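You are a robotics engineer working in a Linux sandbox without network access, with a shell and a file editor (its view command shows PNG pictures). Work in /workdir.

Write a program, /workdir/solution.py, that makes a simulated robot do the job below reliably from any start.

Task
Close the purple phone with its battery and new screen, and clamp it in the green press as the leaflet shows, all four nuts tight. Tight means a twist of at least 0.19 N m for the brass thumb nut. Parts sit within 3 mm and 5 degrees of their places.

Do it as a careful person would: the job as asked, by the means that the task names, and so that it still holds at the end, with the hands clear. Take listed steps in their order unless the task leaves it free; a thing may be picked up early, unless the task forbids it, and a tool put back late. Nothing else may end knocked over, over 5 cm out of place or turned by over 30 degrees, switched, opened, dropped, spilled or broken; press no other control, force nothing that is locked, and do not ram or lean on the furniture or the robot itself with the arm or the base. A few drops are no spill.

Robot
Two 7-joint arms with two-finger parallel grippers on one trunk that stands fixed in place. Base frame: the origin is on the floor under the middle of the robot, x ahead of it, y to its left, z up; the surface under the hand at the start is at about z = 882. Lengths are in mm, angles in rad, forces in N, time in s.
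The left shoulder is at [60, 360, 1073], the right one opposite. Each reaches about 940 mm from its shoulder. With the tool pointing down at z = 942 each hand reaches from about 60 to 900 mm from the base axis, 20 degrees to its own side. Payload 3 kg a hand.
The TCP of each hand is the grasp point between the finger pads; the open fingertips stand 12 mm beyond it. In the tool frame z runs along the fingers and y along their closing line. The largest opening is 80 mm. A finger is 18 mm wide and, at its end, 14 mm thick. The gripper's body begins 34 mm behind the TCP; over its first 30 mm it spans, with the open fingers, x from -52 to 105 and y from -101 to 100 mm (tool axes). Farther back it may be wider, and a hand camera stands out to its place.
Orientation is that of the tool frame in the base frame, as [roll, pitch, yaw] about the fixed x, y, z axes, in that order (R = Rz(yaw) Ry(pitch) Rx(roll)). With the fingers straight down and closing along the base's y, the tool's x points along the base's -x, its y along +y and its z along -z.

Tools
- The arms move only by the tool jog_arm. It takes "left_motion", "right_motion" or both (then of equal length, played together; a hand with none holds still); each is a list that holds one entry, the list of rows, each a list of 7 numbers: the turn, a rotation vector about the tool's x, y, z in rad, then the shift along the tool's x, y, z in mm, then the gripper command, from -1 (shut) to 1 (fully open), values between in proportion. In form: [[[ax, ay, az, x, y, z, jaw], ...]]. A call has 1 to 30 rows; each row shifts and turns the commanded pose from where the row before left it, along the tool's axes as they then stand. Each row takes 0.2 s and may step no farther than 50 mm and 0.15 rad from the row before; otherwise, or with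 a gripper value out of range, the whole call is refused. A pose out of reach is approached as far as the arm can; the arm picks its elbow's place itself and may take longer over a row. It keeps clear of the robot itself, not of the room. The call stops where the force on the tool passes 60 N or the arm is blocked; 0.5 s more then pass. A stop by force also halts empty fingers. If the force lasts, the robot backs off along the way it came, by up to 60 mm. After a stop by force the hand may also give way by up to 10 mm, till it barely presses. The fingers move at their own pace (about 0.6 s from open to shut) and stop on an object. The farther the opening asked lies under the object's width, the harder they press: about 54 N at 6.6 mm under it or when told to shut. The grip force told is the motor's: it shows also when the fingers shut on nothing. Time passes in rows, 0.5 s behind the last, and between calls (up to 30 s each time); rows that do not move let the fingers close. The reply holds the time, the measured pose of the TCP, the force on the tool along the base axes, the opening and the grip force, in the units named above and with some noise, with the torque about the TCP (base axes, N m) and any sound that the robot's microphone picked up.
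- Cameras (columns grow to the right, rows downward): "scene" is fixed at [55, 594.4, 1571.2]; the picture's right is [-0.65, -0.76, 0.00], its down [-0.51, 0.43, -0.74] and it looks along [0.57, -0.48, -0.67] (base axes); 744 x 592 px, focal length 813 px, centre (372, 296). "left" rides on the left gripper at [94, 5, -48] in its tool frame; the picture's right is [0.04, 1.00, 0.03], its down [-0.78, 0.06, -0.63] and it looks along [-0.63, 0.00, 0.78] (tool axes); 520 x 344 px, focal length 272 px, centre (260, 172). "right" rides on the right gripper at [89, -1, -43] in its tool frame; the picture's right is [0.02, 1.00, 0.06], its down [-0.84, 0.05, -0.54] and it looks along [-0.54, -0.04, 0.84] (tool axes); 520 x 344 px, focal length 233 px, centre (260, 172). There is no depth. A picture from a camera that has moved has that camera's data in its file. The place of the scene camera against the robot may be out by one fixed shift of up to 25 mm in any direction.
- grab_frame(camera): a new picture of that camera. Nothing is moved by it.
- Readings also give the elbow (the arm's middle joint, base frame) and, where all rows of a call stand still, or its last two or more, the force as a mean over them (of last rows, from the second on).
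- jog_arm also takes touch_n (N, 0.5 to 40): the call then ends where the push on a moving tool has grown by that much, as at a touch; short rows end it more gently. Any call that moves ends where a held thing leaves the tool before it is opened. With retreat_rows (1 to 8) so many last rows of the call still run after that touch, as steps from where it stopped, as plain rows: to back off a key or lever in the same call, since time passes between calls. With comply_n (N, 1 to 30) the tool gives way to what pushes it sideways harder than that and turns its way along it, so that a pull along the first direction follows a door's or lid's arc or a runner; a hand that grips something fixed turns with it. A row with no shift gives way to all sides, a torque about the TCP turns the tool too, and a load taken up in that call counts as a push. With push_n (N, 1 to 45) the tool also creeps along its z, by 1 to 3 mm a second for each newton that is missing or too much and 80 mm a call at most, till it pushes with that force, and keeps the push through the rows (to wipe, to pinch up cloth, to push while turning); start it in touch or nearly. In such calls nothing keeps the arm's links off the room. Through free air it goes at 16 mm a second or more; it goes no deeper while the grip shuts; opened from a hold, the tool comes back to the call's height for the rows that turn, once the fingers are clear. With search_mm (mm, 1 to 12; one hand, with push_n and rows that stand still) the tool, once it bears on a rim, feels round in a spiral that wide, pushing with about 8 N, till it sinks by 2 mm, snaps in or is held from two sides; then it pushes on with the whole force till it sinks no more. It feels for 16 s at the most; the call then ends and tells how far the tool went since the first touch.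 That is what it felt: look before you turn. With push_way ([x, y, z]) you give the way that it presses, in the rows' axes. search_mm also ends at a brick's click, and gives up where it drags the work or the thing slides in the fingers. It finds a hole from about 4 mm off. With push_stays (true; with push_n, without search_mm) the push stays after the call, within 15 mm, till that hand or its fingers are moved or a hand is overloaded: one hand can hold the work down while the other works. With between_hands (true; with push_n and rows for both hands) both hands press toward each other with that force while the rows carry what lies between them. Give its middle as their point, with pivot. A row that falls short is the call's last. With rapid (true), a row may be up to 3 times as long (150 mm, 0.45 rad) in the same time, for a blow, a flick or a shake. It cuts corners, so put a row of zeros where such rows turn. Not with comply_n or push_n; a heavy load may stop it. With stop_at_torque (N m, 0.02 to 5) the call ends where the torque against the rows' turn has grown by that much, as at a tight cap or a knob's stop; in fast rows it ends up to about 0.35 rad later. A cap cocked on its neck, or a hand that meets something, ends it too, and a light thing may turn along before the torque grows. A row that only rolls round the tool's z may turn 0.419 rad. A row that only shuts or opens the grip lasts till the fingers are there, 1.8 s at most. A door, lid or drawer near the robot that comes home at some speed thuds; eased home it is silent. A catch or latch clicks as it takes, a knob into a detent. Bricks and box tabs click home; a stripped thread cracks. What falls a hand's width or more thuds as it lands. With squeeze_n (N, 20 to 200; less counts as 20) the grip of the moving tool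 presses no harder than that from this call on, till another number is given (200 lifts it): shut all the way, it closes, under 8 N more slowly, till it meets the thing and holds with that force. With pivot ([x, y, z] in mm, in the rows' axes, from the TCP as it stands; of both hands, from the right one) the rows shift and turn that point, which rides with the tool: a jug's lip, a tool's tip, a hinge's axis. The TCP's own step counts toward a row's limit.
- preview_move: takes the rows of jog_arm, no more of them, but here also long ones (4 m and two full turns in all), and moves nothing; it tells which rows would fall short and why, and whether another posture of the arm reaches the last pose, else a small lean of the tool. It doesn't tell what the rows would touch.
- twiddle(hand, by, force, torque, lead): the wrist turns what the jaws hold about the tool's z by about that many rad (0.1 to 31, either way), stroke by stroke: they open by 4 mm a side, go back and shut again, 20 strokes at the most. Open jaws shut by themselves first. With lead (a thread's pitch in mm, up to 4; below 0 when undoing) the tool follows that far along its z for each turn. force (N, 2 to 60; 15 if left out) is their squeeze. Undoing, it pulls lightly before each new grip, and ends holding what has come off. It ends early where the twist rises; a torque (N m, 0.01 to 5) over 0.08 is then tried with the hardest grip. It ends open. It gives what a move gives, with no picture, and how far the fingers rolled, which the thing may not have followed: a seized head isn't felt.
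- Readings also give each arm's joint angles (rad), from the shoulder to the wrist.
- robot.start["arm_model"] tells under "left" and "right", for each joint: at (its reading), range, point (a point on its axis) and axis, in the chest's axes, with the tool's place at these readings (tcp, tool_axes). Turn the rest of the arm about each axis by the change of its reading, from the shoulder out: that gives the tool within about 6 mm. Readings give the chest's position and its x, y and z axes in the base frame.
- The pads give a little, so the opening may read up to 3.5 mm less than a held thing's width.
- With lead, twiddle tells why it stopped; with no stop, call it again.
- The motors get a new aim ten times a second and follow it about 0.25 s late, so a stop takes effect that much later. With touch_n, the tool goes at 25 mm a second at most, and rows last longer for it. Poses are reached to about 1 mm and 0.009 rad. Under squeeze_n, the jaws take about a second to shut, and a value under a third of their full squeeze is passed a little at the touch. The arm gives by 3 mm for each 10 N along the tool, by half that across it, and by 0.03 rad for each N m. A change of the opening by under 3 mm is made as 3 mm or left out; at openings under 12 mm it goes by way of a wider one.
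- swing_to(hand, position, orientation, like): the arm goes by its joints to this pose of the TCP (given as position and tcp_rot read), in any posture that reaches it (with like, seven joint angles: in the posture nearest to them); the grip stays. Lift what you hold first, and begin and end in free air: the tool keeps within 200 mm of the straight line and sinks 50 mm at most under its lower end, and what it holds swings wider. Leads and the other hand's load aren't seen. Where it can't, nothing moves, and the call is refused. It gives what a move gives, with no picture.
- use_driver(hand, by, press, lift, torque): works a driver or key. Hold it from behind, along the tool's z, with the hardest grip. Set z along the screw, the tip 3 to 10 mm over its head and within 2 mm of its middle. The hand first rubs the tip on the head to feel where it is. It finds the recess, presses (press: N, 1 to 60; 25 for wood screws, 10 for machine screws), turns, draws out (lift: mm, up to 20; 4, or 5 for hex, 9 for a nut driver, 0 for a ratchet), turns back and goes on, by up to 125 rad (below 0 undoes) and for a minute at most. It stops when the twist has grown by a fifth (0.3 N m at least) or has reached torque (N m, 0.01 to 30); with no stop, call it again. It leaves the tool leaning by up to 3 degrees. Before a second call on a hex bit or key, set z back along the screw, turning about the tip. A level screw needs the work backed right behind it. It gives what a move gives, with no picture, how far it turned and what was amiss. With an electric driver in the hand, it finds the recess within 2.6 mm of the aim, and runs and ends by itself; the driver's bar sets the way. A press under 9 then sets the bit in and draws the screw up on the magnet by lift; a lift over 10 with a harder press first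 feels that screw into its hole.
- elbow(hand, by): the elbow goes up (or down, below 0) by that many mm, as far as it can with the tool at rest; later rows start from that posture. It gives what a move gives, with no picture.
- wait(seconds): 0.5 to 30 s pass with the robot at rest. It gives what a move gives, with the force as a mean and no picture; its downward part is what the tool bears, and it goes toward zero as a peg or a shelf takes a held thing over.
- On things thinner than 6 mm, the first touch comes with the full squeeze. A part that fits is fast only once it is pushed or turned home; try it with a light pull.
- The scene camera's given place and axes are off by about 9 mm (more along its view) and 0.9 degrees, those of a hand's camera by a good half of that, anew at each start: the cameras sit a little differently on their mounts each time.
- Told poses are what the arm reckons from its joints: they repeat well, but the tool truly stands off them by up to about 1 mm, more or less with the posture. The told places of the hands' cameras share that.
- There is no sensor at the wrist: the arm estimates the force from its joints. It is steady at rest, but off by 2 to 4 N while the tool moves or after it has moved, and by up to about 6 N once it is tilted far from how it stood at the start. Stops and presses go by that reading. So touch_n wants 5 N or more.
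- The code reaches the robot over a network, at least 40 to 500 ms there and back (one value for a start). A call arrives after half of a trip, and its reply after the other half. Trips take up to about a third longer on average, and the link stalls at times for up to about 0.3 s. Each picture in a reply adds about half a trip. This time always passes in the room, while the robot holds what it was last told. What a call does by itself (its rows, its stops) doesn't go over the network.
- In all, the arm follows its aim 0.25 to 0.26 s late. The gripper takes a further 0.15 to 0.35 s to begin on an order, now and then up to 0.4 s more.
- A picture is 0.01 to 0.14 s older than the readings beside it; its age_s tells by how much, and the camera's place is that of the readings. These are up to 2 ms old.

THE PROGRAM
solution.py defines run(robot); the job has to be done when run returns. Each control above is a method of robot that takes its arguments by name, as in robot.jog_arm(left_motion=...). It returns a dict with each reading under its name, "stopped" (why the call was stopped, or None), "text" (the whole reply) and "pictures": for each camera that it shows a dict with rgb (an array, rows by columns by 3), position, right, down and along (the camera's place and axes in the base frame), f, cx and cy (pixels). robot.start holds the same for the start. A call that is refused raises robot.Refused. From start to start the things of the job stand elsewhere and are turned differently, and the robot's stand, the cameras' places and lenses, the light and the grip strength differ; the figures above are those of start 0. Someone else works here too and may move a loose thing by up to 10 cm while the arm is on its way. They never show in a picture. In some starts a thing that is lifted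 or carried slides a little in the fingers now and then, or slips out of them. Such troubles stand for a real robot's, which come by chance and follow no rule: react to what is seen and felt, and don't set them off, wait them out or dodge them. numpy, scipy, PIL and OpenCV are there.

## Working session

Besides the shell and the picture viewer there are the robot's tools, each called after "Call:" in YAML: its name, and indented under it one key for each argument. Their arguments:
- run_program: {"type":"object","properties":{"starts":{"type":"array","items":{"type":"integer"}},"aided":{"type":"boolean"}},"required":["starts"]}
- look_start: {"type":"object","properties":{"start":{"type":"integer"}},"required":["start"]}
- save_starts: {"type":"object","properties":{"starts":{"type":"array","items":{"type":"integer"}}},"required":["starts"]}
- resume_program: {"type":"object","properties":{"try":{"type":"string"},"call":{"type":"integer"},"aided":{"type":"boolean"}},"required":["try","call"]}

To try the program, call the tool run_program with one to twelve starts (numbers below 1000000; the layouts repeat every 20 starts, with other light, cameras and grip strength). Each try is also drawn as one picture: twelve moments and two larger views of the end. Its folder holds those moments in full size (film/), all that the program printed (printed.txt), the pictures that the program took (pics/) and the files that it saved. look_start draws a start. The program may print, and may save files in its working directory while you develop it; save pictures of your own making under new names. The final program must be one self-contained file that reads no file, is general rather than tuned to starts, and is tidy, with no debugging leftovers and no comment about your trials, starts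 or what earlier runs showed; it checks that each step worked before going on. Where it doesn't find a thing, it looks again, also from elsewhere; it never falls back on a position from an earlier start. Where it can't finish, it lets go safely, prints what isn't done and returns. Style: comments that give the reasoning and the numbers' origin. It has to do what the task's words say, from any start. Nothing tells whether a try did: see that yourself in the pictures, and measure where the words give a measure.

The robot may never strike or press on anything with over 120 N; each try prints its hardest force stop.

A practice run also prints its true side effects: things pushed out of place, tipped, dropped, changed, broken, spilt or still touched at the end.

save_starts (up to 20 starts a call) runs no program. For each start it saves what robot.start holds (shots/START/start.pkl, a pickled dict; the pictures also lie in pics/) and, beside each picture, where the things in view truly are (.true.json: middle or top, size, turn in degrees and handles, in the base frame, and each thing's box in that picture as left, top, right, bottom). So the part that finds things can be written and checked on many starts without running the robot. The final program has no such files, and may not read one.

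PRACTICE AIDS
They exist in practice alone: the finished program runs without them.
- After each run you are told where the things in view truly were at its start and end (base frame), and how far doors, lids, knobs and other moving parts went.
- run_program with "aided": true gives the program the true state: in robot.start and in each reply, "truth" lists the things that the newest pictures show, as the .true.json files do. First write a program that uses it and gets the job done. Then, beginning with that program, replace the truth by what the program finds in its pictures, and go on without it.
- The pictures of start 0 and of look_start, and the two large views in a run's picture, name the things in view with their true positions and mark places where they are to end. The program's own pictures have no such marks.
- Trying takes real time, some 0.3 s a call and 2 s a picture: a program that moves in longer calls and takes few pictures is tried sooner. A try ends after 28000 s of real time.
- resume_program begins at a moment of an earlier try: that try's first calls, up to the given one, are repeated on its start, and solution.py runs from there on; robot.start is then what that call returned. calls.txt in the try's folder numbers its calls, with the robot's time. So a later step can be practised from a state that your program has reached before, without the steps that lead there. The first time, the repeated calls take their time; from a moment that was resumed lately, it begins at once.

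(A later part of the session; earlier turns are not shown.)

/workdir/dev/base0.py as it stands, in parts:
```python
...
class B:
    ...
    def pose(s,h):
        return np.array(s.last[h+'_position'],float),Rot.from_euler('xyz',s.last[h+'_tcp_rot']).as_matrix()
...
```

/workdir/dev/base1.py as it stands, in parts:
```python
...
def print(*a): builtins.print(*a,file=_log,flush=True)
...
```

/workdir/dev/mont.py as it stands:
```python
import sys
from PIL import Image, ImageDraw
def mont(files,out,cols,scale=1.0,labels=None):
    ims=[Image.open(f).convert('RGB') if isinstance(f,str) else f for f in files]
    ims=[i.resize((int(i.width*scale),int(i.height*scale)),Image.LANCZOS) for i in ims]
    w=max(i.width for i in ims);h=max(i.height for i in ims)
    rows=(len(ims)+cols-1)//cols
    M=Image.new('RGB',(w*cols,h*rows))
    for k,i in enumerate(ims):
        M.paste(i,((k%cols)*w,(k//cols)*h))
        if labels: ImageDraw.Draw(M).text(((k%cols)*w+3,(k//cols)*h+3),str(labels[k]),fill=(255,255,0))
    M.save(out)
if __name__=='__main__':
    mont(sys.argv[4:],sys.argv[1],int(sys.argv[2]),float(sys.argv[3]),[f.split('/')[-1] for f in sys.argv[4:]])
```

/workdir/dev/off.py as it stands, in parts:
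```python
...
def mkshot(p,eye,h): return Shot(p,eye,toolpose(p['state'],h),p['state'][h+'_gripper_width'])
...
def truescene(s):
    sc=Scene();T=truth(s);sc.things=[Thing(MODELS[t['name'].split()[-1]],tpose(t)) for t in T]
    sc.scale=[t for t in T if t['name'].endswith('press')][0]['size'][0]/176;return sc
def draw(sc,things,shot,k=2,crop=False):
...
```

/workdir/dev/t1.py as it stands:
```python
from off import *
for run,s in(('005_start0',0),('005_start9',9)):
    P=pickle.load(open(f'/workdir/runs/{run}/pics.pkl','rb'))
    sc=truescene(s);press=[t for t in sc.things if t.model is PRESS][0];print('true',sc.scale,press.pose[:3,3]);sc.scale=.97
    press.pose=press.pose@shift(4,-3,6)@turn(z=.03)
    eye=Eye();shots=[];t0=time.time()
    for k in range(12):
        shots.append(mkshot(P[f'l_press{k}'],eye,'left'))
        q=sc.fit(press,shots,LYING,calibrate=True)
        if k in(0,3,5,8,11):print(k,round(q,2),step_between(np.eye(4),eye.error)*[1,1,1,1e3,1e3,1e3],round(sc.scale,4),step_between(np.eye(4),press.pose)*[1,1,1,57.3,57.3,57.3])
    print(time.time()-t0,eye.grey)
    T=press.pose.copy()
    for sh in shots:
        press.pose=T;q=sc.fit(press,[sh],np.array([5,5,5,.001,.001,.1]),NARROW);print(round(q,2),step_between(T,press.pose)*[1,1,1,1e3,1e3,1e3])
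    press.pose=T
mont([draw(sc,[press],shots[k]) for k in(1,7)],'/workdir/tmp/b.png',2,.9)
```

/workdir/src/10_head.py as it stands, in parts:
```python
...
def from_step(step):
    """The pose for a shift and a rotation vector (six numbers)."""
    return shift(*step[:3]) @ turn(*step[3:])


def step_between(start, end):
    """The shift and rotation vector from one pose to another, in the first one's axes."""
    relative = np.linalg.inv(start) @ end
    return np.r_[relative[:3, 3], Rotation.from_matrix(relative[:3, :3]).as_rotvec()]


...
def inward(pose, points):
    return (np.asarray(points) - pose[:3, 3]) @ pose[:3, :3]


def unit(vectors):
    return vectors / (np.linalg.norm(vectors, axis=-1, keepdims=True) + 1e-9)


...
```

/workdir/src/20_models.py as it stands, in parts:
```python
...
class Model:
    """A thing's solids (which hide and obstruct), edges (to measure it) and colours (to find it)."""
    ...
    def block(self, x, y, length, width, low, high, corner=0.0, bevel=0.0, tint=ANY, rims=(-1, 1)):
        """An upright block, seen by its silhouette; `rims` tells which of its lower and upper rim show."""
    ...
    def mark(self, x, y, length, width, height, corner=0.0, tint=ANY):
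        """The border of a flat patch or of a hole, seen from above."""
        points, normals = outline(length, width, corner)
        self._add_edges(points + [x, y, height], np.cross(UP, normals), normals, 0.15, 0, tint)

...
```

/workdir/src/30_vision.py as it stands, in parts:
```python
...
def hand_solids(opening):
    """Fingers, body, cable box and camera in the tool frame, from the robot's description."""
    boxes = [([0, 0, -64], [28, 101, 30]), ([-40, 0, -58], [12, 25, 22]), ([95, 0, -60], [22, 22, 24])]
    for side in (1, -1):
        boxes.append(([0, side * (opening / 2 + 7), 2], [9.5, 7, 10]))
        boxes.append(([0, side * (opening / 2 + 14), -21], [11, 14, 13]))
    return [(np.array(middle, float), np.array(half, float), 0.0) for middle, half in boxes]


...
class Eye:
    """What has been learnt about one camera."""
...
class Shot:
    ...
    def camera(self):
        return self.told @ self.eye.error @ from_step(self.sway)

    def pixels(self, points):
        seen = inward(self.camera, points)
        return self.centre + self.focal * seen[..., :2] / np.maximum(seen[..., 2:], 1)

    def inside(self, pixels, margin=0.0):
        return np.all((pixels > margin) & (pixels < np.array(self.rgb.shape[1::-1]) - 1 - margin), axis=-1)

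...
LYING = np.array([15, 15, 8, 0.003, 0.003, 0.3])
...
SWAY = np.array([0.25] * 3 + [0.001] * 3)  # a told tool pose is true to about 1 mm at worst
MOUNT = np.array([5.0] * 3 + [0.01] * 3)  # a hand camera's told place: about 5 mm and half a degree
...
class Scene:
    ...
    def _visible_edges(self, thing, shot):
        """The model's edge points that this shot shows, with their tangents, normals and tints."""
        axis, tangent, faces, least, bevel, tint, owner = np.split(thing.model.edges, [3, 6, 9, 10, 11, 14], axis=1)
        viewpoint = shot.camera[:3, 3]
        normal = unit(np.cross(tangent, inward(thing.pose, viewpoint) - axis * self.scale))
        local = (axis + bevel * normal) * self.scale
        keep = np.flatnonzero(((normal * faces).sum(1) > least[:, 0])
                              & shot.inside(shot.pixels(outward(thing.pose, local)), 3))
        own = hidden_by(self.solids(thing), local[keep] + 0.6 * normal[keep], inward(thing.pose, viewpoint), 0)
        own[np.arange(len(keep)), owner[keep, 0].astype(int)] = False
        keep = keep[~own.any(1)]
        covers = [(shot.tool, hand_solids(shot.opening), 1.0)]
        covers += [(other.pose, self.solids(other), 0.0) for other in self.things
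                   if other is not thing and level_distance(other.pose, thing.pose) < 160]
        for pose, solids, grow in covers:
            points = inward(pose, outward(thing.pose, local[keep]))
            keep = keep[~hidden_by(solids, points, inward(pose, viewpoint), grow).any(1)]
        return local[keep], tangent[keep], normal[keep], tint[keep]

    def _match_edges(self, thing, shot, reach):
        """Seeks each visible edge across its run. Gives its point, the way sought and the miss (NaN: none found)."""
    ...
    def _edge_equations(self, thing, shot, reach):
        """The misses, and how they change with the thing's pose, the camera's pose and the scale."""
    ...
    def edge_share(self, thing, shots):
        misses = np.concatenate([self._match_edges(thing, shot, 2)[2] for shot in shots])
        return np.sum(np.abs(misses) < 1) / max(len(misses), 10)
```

```bash
cd /workdir && python - <<'E'
s=open('src/30_vision.py').read()
s=s.replace('''    """Fingers, body, cable box and camera in the tool frame, from the robot's description."""
    boxes = [([0, 0, -64], [28, 101, 30]), ([-40, 0, -58], [12, 25, 22]), ([95, 0, -60], [22, 22, 24])]''','''    """Camera, body, cable box and fingers in the tool frame, from the robot's description."""
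    boxes = [([95, 0, -60], [22, 22, 24]), ([0, 0, -64], [28, 101, 30]), ([-40, 0, -58], [12, 25, 22])]''')
s=s.replace("covers = [(shot.tool, hand_solids(shot.opening), 1.0)]","covers = [(shot.tool, hand_solids(shot.opening)[1:], 1.0)]")
open('src/30_vision.py','w').write(s)
E
rm -f tmp/b.png; cd dev && python t1.py
```

```text
true 1.0 [477. 180. 882.]
0 0.72 [  0.2    0.91  -0.    10.17 -10.93  -0.99] 0.9956 [473.61 175.52 887.85   0.06  -0.06  13.26]
3 0.66 [ 1.2  -0.1   0.   -3.16 -2.58  1.3 ] 1.0193 [476.73 179.   881.43   0.    -0.1   13.17]
5 0.67 [ 1.38 -0.01  1.   -3.34 -2.5   2.26] 1.0156 [476.76 179.33 881.59   0.03  -0.05  13.15]
8 0.66 [ 1.4   0.17  1.94 -2.5  -1.89  4.82] 1.012 [476.68 179.54 881.66   0.09   0.08  13.02]
11 0.67 [ 1.48  0.07  2.03 -3.15 -2.64  4.73] 1.0114 [476.73 179.46 881.64   0.08   0.05  13.03]
3.430943012237549 [142.3  130.56 132.68]
0.77 [ 0.2  -0.05  0.27 -0.09  0.1  -2.82]
0.66 [ 0.17 -0.27 -0.5   0.09 -0.24  0.88]
0.68 [ 1.01  0.24 -0.87  0.09 -0.04 -1.18]
0.6 [-0.16  0.15 -0.07 -0.25 -0.01 -0.34]
0.75 [ 0.02  0.09 -0.    0.08 -0.05 -0.08]
0.67 [-0.11  0.12  0.39 -0.03  0.11  0.86]
0.67 [-0.32  0.06  0.16  0.01  0.01  0.43]
0.66 [-0.3   0.3   0.42  0.24  0.4  -0.08]
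0.62 [ 0.17  0.05  0.46  0.16  0.24 -1.31]
0.62 [-0.52 -0.68 -0.82  0.04  0.21 -1.79]
0.69 [ 0.11  0.09 -0.47 -0.1   0.28  1.43]
0.7 [ 0.34 -0.13 -0.07  0.15  0.1  -0.38]
true 0.9659090909090909 [456. 121. 882.]
0 0.77 [-0.58  0.35 -0.   11.18 -7.98  0.09] 0.9629 [456.04 122.33 888.02   0.04  -0.06 -13.95]
3 0.73 [-1.43 -2.78  2.17  0.23 -8.4  -6.71] 0.9796 [456.07 121.31 880.99   0.04  -0.09 -13.62]
5 0.73 [-2.12 -2.71  2.81  0.72 -5.17 -7.43] 0.9767 [456.06 121.36 881.01   0.13  -0.   -13.45]
8 0.71 [-1.99 -2.9   2.32 -0.58 -5.67 -4.59] 0.9771 [455.99 121.32 881.38   0.28  -0.01 -13.62]
11 0.69 [-2.06 -2.65  3.13  0.53 -5.67 -3.92] 0.9738 [456.07 121.25 881.32   0.31   0.04 -13.65]
3.4610986709594727 [143.29 149.3  125.14]
0.79 [ 0.06  0.43  0.54 -0.06 -0.02 -1.53]
0.74 [-0.27 -0.15 -0.02  0.04 -0.23 -0.36]
0.77 [ 0.28  0.12 -0.37 -0.27 -0.17 -1.25]
0.62 [-0.16  0.07  0.11 -0.24  0.05 -0.19]
0.72 [-0.07  0.29  0.09  0.05 -0.13  1.01]
0.77 [ 0.03  0.05 -0.03 -0.1   0.03  0.79]
0.64 [ 0.25 -0.42 -0.62 -0.13 -0.14  1.97]
0.67 [-0.17 -0.13  0.01  0.2   0.17 -2.97]
0.66 [-0.17  0.26  0.42 -0.01  0.02 -0.9 ]
0.6 [ 0.43  0.37  0.63 -0.02  0.04  1.17]
0.61 [ 0.49 -0.24  0.14  0.05  0.25  1.77]
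0.69 [-0.08 -0.23 -0.51  0.2   0.06 -3.17]
```

View /workdir/tmp/b.png

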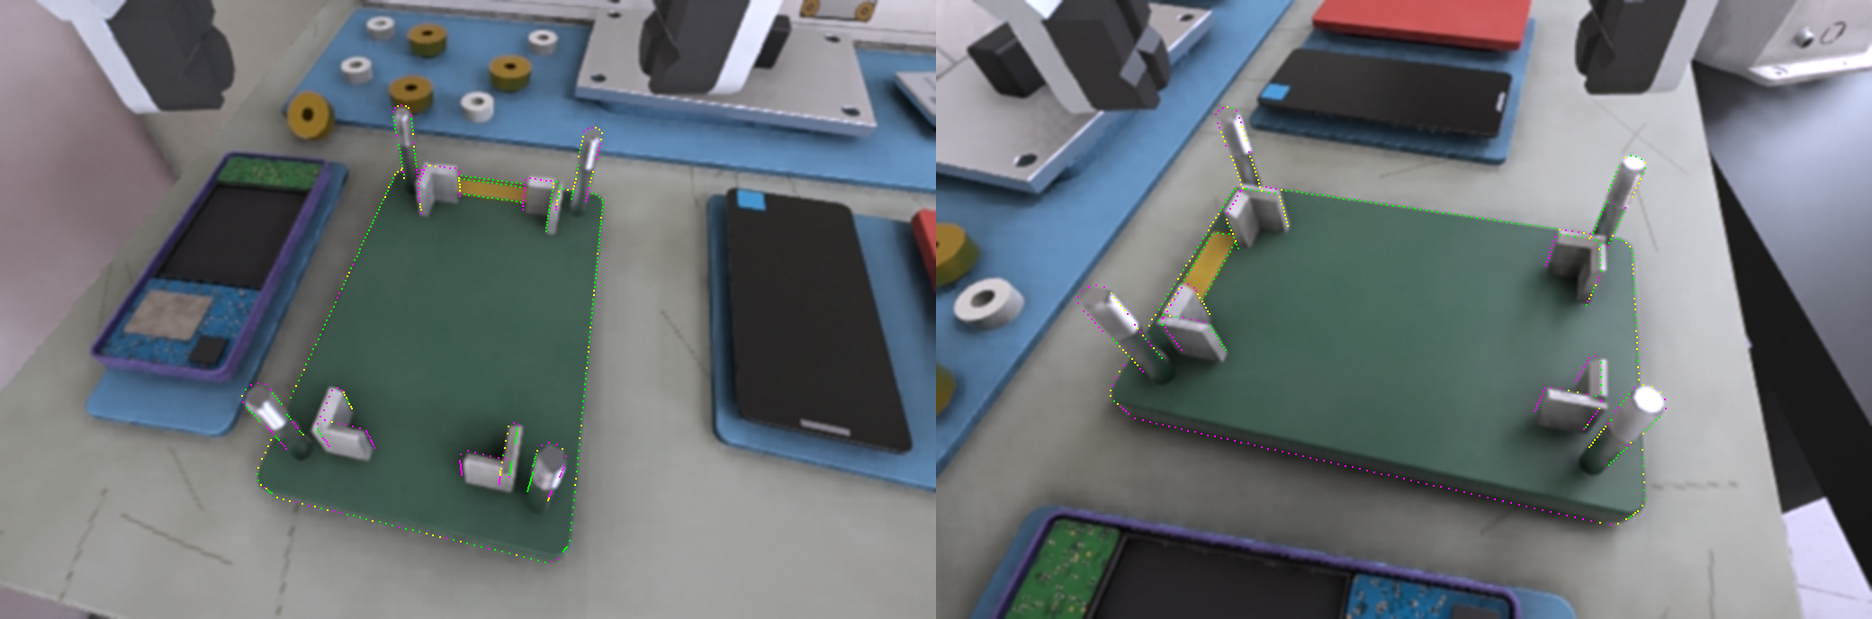

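```bash
cd /workdir/dev && cat ba.py && python - <<'E'
import pickle
P=pickle.load(open('/workdir/runs/005_start9/pics.pkl','rb'))
print(list(P))
print(P['l_press1']['truth'][:3])
P=pickle.load(open('/workdir/runs/006_start4/pics.pkl','rb'))
print(list(P))
E
cd /workdir && python - <<'E'
import sys;sys.path.insert(0,'dev')
from off import *
P=pickle.load(open('/workdir/runs/005_start9/pics.pkl','rb'))
a=Image.fromarray(P['l_press7']['rgb']).rotate(180)
b=Image.fromarray(P['l_press9']['rgb']).rotate(180)
mont([a.crop((60,50,240,260)).resize((900,1050),Image.BICUBIC),a.crop((280,80,460,290)).resize((900,1050),Image.BICUBIC)],'tmp/a.png',2,.8)
E
```

```text
import numpy as np, pickle, cv2, sys
from scipy.spatial.transform import Rotation as Rot
from scipy.optimize import least_squares
P=pickle.load(open(sys.argv[1]+'/pics.pkl','rb'))
names=[k for k in P if k.startswith(sys.argv[2])]
sift=cv2.SIFT_create(contrastThreshold=0.015)
F={}
for n in names:
    g=cv2.cvtColor(P[n]['rgb'],cv2.COLOR_RGB2GRAY);m=np.full(g.shape,255,np.uint8);m[245:]=0
    k,d=sift.detectAndCompute(cv2.GaussianBlur(g,(0,0),.6),m);F[n]=(np.array([x.pt for x in k])-.25+.5,d)
def cam(n): p=P[n];return np.array(p['position']),np.stack([p['right'],p['down'],p['along']],1)
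f0=P[names[0]]['f']
M=[]
for i,a in enumerate(names):
    for j,b in enumerate(names[:i]):
        if F[a][1] is None or F[b][1] is None: continue
        for m,n in cv2.BFMatcher().knnMatch(F[a][1],F[b][1],k=2):
            if m.distance<.75*n.distance: M.append((i,j,*F[a][0][m.queryIdx],*F[b][0][m.trainIdx]))
M=np.array(M);I=M[:,0].astype(int);J=M[:,1].astype(int)
C=np.array([cam(n)[0] for n in names]);R=np.array([cam(n)[1] for n in names])
def res(x,s):
    def ray(i,uv):
        q=(uv-[260+x[8],172+x[9]])/(f0*(1+x[6]));q=q*(1+x[7]*(q**2).sum(1))[:,None]
        d=np.c_[q,np.ones(len(q))]@Rot.from_rotvec(x[3:6]).as_matrix().T
        d=np.einsum('nij,nj->ni',R[i],d);return C[i]+R[i]@x[:3],d/np.linalg.norm(d,axis=1)[:,None]
    o1,d1=ray(I[s],M[s,2:4]);o2,d2=ray(J[s],M[s,4:6])
    n=np.cross(d1,d2);nn=np.linalg.norm(n,axis=1)
    t1=(np.cross(o2-o1,d2)*n).sum(1)/nn**2
    return ((o2-o1)*n).sum(1)/nn,(o1+d1*t1[:,None]),t1
x=np.zeros(10);r,X,t=res(x,np.ones(len(M),bool));s=(abs(r)<15)&(abs(X[:,2]-905)<50)&(t<330)
print(len(M),s.sum())
for free in ([0,1,2,3,4,5],[0,1,2,3,4,5,7],[0,1,2,3,4,5,6,7],list(range(10))):
    def g(y): z=np.zeros(10);z[free]=y;return res(z,s)[0]
    y=np.zeros(len(free))
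    for sc in(3,1,.3): y=least_squares(g,y,loss='cauchy',f_scale=sc,x_scale='jac').x
    print(np.round(y,4),np.median(abs(g(y))),(abs(g(y))<1).sum())
['l_press0', 'l_press1', 'l_press2', 'l_press3', 'l_press4', 'l_press5', 'l_press6', 'l_press7', 'l_press8', 'l_press9', 'l_press10', 'l_press11', 'l_phone0', 'l_phone1', 'l_phone2', 'l_phone3', 'l_phone4', 'l_nut0', 'l_nut1', 'l_nut2', 'l_nut3', 'l_plate0', 'l_plate1', 'l_plate2', 'r_screen0', 'r_screen1', 'r_screen2', 'r_screen3', 'r_screen4', 'r_screen5', 'r_screen6', 'r_bat0', 'r_bat1', 'r_bat2', 'f0', 'f1', 'f2', 'j1', 'j0.4', 'j-0.3', 'j-1']
[{'name': 'green screen press', 'centre': [456.0, 121.0, 911.0], 'size': [170.0, 108.0, 58.0], 'yaw': -14.0, 'tilt': 0, 'foot_top_z': [882.0, 939.0]}, {'name': 'red press pad', 'centre': [437.0, -104.0, 896.0], 'size': [128.0, 57.0, 6.0], 'yaw': -16.0, 'tilt': 0, 'foot_top_z': [893.0, 899.0]}, {'name': 'open purple phone', 'centre': [493.0, 227.0, 898.0], 'size': [128.0, 57.0, 8.0], 'yaw': -10.0, 'tilt': 0, 'foot_top_z': [895.0, 902.0]}]
['pad1_high', 'pad1_over', 'pad1_grip', 'pad1_held', 'pad1_hover', 'pad1_down', 'pad1_after', 'phone_high', 'phone_over', 'phone_grip', 'phone_held', 'phone_hover', 'phone_down', 'phone_after', 'bat_high', 'bat_over', 'bat_grip', 'bat_held', 'bat_hover', 'bat_down', 'bat_after', 'screen_high', 'screen_over', 'screen_grip', 'screen_held', 'screen_hover', 'screen_down', 'screen_after', 'pad2_high', 'pad2_over', 'pad2_grip', 'pad2_held', 'pad2_hover', 'pad2_down', 'pad2_after', 'plate_high', 'plate_over', 'plate_grip', 'plate_held', 'plate_hover', 'plate_down', 'plate_after', 'spacer0_high', 'spacer0_over', 'spacer0_grip', 'spacer0_held', 'spacer0_hover', 'spacer0_down', 'spacer0_after', 'spacer1_high', 'spacer1_over', 'spacer1_grip', 'spacer1_held',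 'spacer1_hover', 'spacer1_down', 'spacer1_after', 'nut0_high', 'nut0_over', 'nut0_grip', 'nut0_held', 'nut0_hover', 'nut0_down', 'nut0_tw0', 'nut0_tw1', 'nut0_tw2', 'nut0_after', 'nut1_high', 'nut1_over', 'nut1_grip', 'nut1_held', 'nut1_hover', 'nut1_down', 'nut1_tw0', 'nut1_tw1', 'nut1_tw2', 'nut1_after']
```

View /workdir/tmp/a.png

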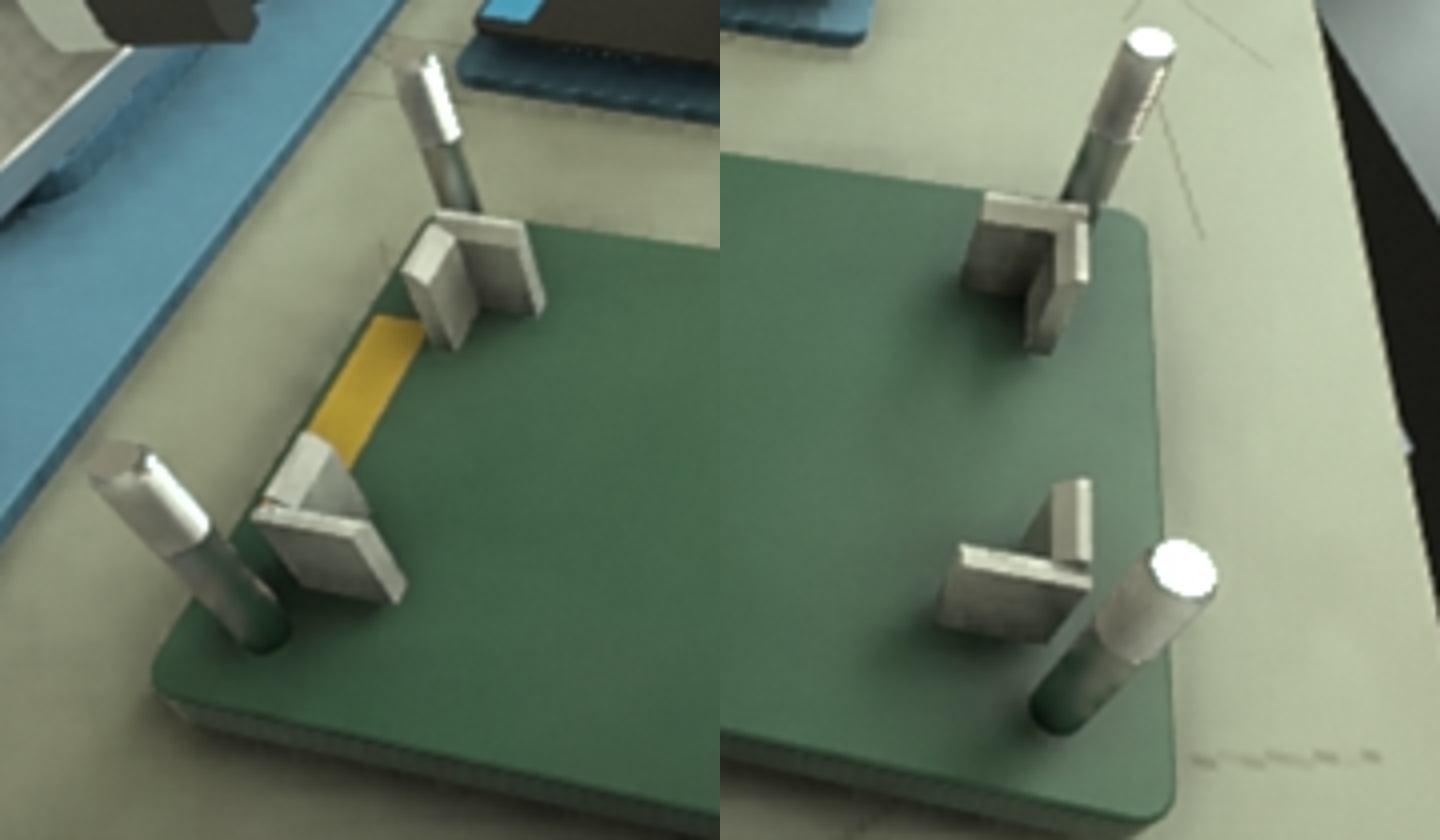

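```bash
cd /workdir && python - <<'E'
s=open('src/30_vision.py').read()
print(s.count('_visible_edges'))
E
cat > dev/pfit.py <<'E'
"""fit model parameters to stored views"""
from off import *
def locs(model,scale,pose,shot):
    axis,tangent,faces,least,bevel,tint,owner=np.split(model.edges,[3,6,9,10,11,14],axis=1)
    n=unit(np.cross(tangent,inward(pose,shot.camera[:3,3])-axis*scale));return (axis+bevel*n)*scale
def pfit(build,par,sets,free,its=6,cal=False,doubt=LYING,reach=(3,2.5,2,2,2,2,2,2,2,2),sig=1.5):
    """sets: (scene,thing,shots). scale is held at scene.scale"""
    p0=dict(par);par=dict(par);nf=len(free)
    for it in range(its):
        M=build(**par);Ms=[build(**{**par,k:par[k]+1e-6}) for k in free]
        for i,k in enumerate(free):
            if Ms[i].edges.shape!=M.edges.shape: par[k]+=.003
        M=build(**par);Ms=[build(**{**par,k:par[k]+1e-6}) for k in free]
        D=[np.full(nf,sig)];S=[np.array([par[k]-p0[k] for k in free])];offs=[];o=nf
        for sc,th,shots in sets:
            th.model=M;offs.append(o);o+=12+6*len(shots)
            D+=[doubt,MOUNT*3 if cal else MOUNT*1e-6,np.tile(SWAY,len(shots))];S+=[np.zeros(12)]+[s.sway for s in shots]
        D=np.concatenate(D);S=np.concatenate(S)/D;R=[];B=[];OW=[]
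        for (sc,th,shots),o in zip(sets,offs):
            for j,sh in enumerate(shots):
                l,a,m=sc._match_edges(th,sh,reach[it]);l=l[np.isfinite(m)]
                if not len(l):continue
                miss,bp,bc,bs=sc._edge_equations(th,sh,reach[it])
                L=locs(M,sc.scale,th.pose,sh);idx=np.argmin(((l[:,None]-L[None])**2).sum(2),1)
                row=np.zeros((len(miss),len(D)))
                for i in range(nf): row[:,i]=((locs(Ms[i],sc.scale,th.pose,sh)[idx]-L[idx])*1e6*bp[:,:3]).sum(1)
                row[:,o:o+6]=bp;row[:,o+6:o+12]=bc;row[:,o+12+6*j:o+18+6*j]=bc;R.append(row*D);B.append(miss);OW.append(M.edges[idx,14])
        R=np.vstack(R);B=np.concatenate(B);x=np.zeros(len(D))
        for sp in(2,1,.7,.6):
            W=R.T/(1+((B-R@x)/sp)**2)**2;x=np.linalg.solve(W@R+np.eye(len(D)),W@B-S)
        res=B-R@x;x*=D
        for i,k in enumerate(free): par[k]+=x[i]
        for (sc,th,shots),o in zip(sets,offs):
            th.pose=th.pose@from_step(x[o:o+6]);shots[0].eye.error=shots[0].eye.error@from_step(x[o+6:o+12])
            for j,sh in enumerate(shots): sh.sway=sh.sway+x[o+12+6*j:o+18+6*j]
    sd=np.sqrt(np.diag(np.linalg.inv(W@R+np.eye(len(D)))))*D
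    print('n',len(B),'med',round(np.median(abs(res)),3),' '.join(f'{k}={par[k]:.2f}({sd[i]:.2f})' for i,k in enumerate(free)))
    for sc,th,shots in sets:
        print('  pose',step_between(np.eye(4),th.pose)*[1,1,1,57.3,57.3,57.3],'share %.2f'%sc.edge_share(th,shots),*(('eye',step_between(np.eye(4),shots[0].eye.error)*[1,1,1,1e3,1e3,1e3],'sway',np.std([s.sway for s in shots],0)*[1,1,1,1e3,1e3,1e3]) if cal else ()))
    return par
RUN={s:pickle.load(open(f'/workdir/runs/{r}/pics.pkl','rb')) for r,s in(('005_start0',0),('005_start9',9),('006_start4',4))}
E
cat > dev/t2.py <<'E'
from pfit import *
def build(L,W,c,bev,mx,ml,mw,mz,gx,gt,gy,ya,xa,sx,sy,d1,d2,top,sb,neck):
    m=Model("press",176,112,14,2*np.pi)
    m.block(0,0,L,W,0,14,corner=c,bevel=bev,tint=DARKER,rims=(1,))
    m.mark(mx,0,ml,mw,mz,tint=YELLOWER)
    for x,y in np.sign(STUDS):
        m.block(x*(gx+gt/2),y*(ya+gy+gt)/2,gt,gy+gt-ya,14,32,rims=(-1,),tint=LIGHTER)
        m.block(x*(xa+gx+gt)/2,y*(gy+gt/2),gx+gt-xa,gt,14,32,rims=(-1,),tint=LIGHTER)
        m.block(x*sx,y*sy,d1,d1,26,44,corner=d1/2,rims=())
        m.block(x*sx,y*sy,d2,d2,neck,top,corner=d2/2,bevel=sb,rims=(1,))
    return m
par=dict(L=176.01,W=112.01,c=7.01,bev=1.01,mx=78.8,ml=11.5,mw=48.1,mz=14.3,gx=66.6,gt=3.01,gy=30.01,ya=17.6,xa=54.1,sx=72.4,sy=43.2,d1=7.01,d2=8.01,top=59.6,sb=1.2,neck=44.03)
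sets=[]
for s,e in((0,[2.19,-0.37,5.18,-.0039,-.0057,.0074]),(9,[-1.77,-2.12,4.79,.002,-.0068,-.0015])):
    sc=truescene(s);press=[t for t in sc.things if t.model is PRESS][0];eye=Eye();eye.error=from_step(np.array(e))
    sets.append((sc,press,[mkshot(RUN[s][f'l_press{k}'],eye,'left') for k in range(12)]))
free=[k for k in par if k!='neck']
par=pfit(build,par,sets,free,its=5)
par=pfit(build,par,sets,free,its=6,cal=True)
sc,press,shots=sets[0]
mont([draw(sc,[press],shots[k],3,True) for k in(1,7)],'/workdir/tmp/b.png',2,.75)
E
rm -f tmp/b.png; cd dev; python t2.py
```

```text
2
n 9639 med 0.169 L=175.62(0.15) W=111.36(0.11) c=6.20(0.19) bev=1.03(0.19) mx=79.46(0.06) ml=11.37(0.06) mw=48.37(0.18) mz=13.81(0.12) gx=66.33(0.06) gt=4.25(0.05) gy=29.86(0.05) ya=17.93(0.05) xa=54.40(0.06) sx=71.91(0.05) sy=42.97(0.03) d1=7.44(0.05) d2=8.05(0.05) top=60.88(0.29) sb=4.13(0.46)
  pose [476.45 179.19 881.35   0.1   -0.01  12.81] share 0.82
  pose [455.79 121.1  881.88   0.31   0.02 -13.79] share 0.84
n 9432 med 0.164 L=176.08(0.41) W=111.64(0.27) c=6.13(0.19) bev=0.94(0.19) mx=79.71(0.19) ml=11.40(0.07) mw=48.52(0.21) mz=13.80(0.12) gx=66.54(0.16) gt=4.26(0.05) gy=29.95(0.08) ya=17.98(0.06) xa=54.57(0.14) sx=72.14(0.17) sy=43.11(0.10) d1=7.46(0.05) d2=8.11(0.06) top=61.43(0.32) sb=4.87(0.48)
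  pose [476.44 179.19 881.43   0.12  -0.03  12.72] share 0.82 eye [ 2.06 -0.61  4.46 -4.99 -5.23  9.24] sway [0.08 0.04 0.09 0.19 0.3  0.23]
  pose [455.77 121.09 881.29   0.27   0.02 -13.84] share 0.84 eye [-1.19 -2.52  4.73  1.38 -9.28 -1.18] sway [0.08 0.06 0.12 0.26 0.29 0.26]
```

View /workdir/tmp/b.png

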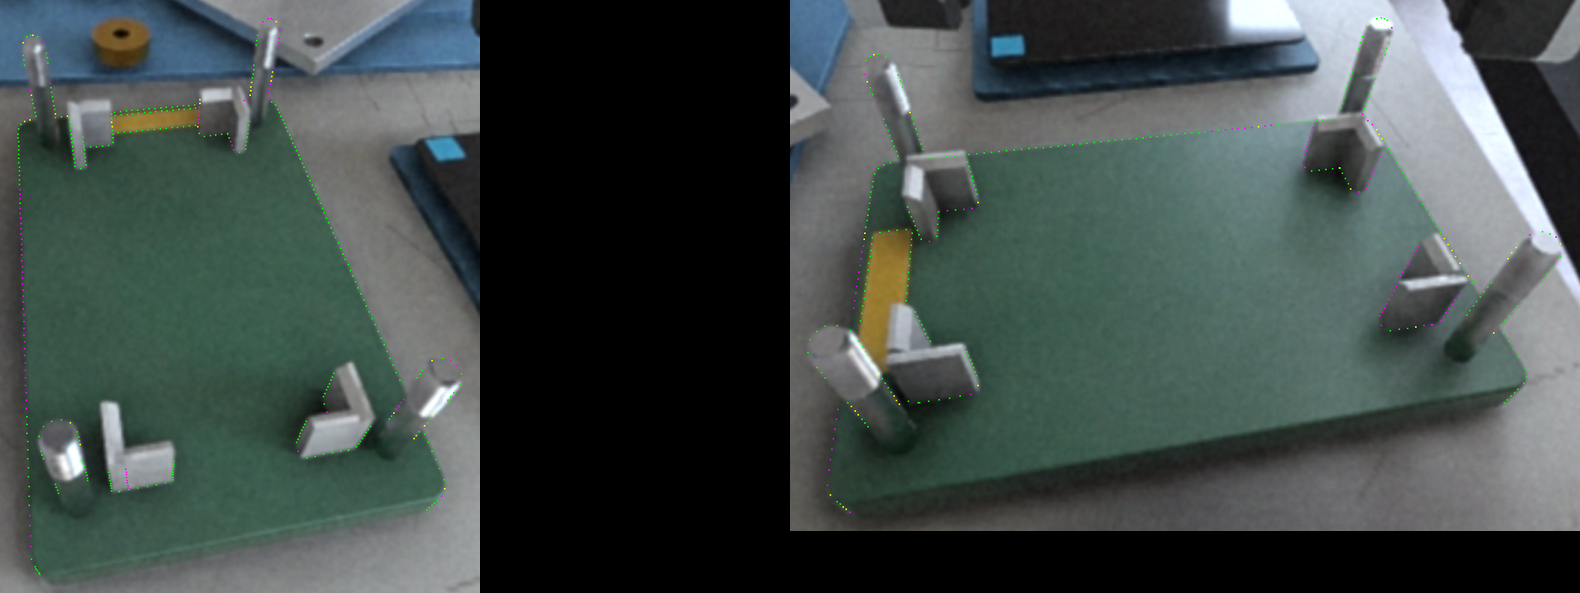

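```bash
cd /workdir/dev && sed -i "s/free=\[k for k in par if k!='neck'\]/free=[k for k in par if k not in('neck','sb')]/; s/^par=pfit(build,par,sets,free,its=6,cal=True)/par=pfit(build,dict(par,L=175.8),sets,free[1:],its=6,cal=True)/" t2.py && python t2.py | tail -3; python ba.py ../runs/005_start0 r_ | head -2
cat > t3.py <<'E'
from pfit import *
EY={(0,'left'):[2.06,-0.61,4.46,-4.99e-3,-5.23e-3,9.24e-3],(9,'left'):[-1.19,-2.52,4.73,1.38e-3,-9.28e-3,-1.18e-3],(9,'right'):[1.64,2.41,5.26,.0019,.0032,-.0063]}
def mk(model,keys,near=260,pick=None):
    out=[]
    for (s,h),e in EY.items():
        sc=truescene(s)
        for th in [t for t in sc.things if t.model is model]:
            eye=Eye();eye.error=from_step(np.array(e));mkshot(RUN[s][h[0]+('_press0' if h=='left' else '_screen0')],eye,h)
            shots=[mkshot(p,eye,h) for k,p in RUN[s].items() if k.startswith(h[0]+'_') and k[2:].startswith(keys)]
            shots=[x for x in shots if x.inside(x.pixels(th.pose[:3,3]),20) and np.linalg.norm(x.camera[:3,3]-th.pose[:3,3])<near]
            if len(shots)>=2: out.append((sc,th,shots))
    return out
def pre(build,par,sets):
    for sc,th,shots in sets: th.model=build(**par);print('pre',len(shots),th.pose[:3,3],round(sc.fit(th,shots,LYING,NARROW),2),th.pose[:3,3])
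if __name__=='__main__':
    def phone(L,W,H,c,bev,bx,bl,bw,bz,gx,gl,gw,gz,sx,sy,sl,sw,sz):
        m=Model('phone',132,59,8,2*np.pi)
        m.block(0,0,L,W,0,H,corner=c,bevel=bev,tint=PURPLER)
        m.mark(bx,0,bl,bw,bz,corner=3,tint=BLUER);m.mark(gx,0,gl,gw,gz,corner=3,tint=GREENER);m.mark(sx,sy,sl,sw,sz,tint=LIGHTER);return m
    par=dict(L=132.1,W=59.1,H=8.01,c=6.01,bev=.61,bx=-43.4,bl=41.2,bw=54.1,bz=5,gx=54,gl=20.1,gw=54.1,gz=5,sx=-41.8,sy=7.3,sl=22.6,sw=31,sz=6)
    sets=mk(PHONE,('phone','press'));pre(phone,par,sets)
    pfit(phone,par,sets,list(par),its=8)
    ims=[draw(sc,[th],x,3,True) for sc,th,shots in sets for x in shots[-4:-1]]
    mont(ims,'/workdir/tmp/b.png',3,.7)
E
rm -f ../tmp/b.png; python t3.py
```

```text
n 10020 med 0.176 W=111.47(0.06) c=6.16(0.18) bev=0.98(0.19) mx=79.56(0.07) ml=11.38(0.06) mw=48.44(0.18) mz=13.80(0.12) gx=66.42(0.06) gt=4.24(0.05) gy=29.90(0.05) ya=17.94(0.05) xa=54.46(0.06) sx=71.99(0.05) sy=43.02(0.03) d1=7.45(0.05) d2=8.04(0.04) top=59.11(0.13)
  pose [476.44 179.2  881.4    0.12  -0.04  12.74] share 0.81 eye [ 2.03 -0.48  4.85 -4.33 -5.13  8.94] sway [0.08 0.03 0.1  0.18 0.3  0.26]
  pose [455.77 121.1  881.27   0.28   0.01 -13.81] share 0.83 eye [-1.29 -2.35  5.09  2.16 -8.82 -1.63] sway [0.09 0.07 0.13 0.27 0.28 0.25]
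713 311
[ 5.46200e-01 -2.21470e+00  1.66962e+01  5.30000e-03 -1.49000e-02
pre 11 [433. 294. 894.] 0.63 [432.82 293.87 893.35]
pre 11 [493. 227. 895.] 0.62 [493.35 227.33 893.48]
n 5699 med 0.164 L=129.66(0.15) W=56.42(0.10) H=10.36(0.50) c=3.97(0.16) bev=0.81(0.43) bx=-43.01(0.05) bl=40.77(0.05) bw=53.69(0.08) bz=7.23(0.35) gx=53.72(0.06) gl=19.70(0.05) gw=53.74(0.10) gz=8.16(0.37) sx=-41.04(0.05) sy=7.02(0.04) sl=22.06(0.06) sw=30.26(0.07) sz=8.54(0.35)
  pose [432.39 293.76 891.84   0.01  -0.04  -3.97] share 0.87
  pose [492.92 227.51 891.98   0.08   0.09 -10.36] share 0.83
```

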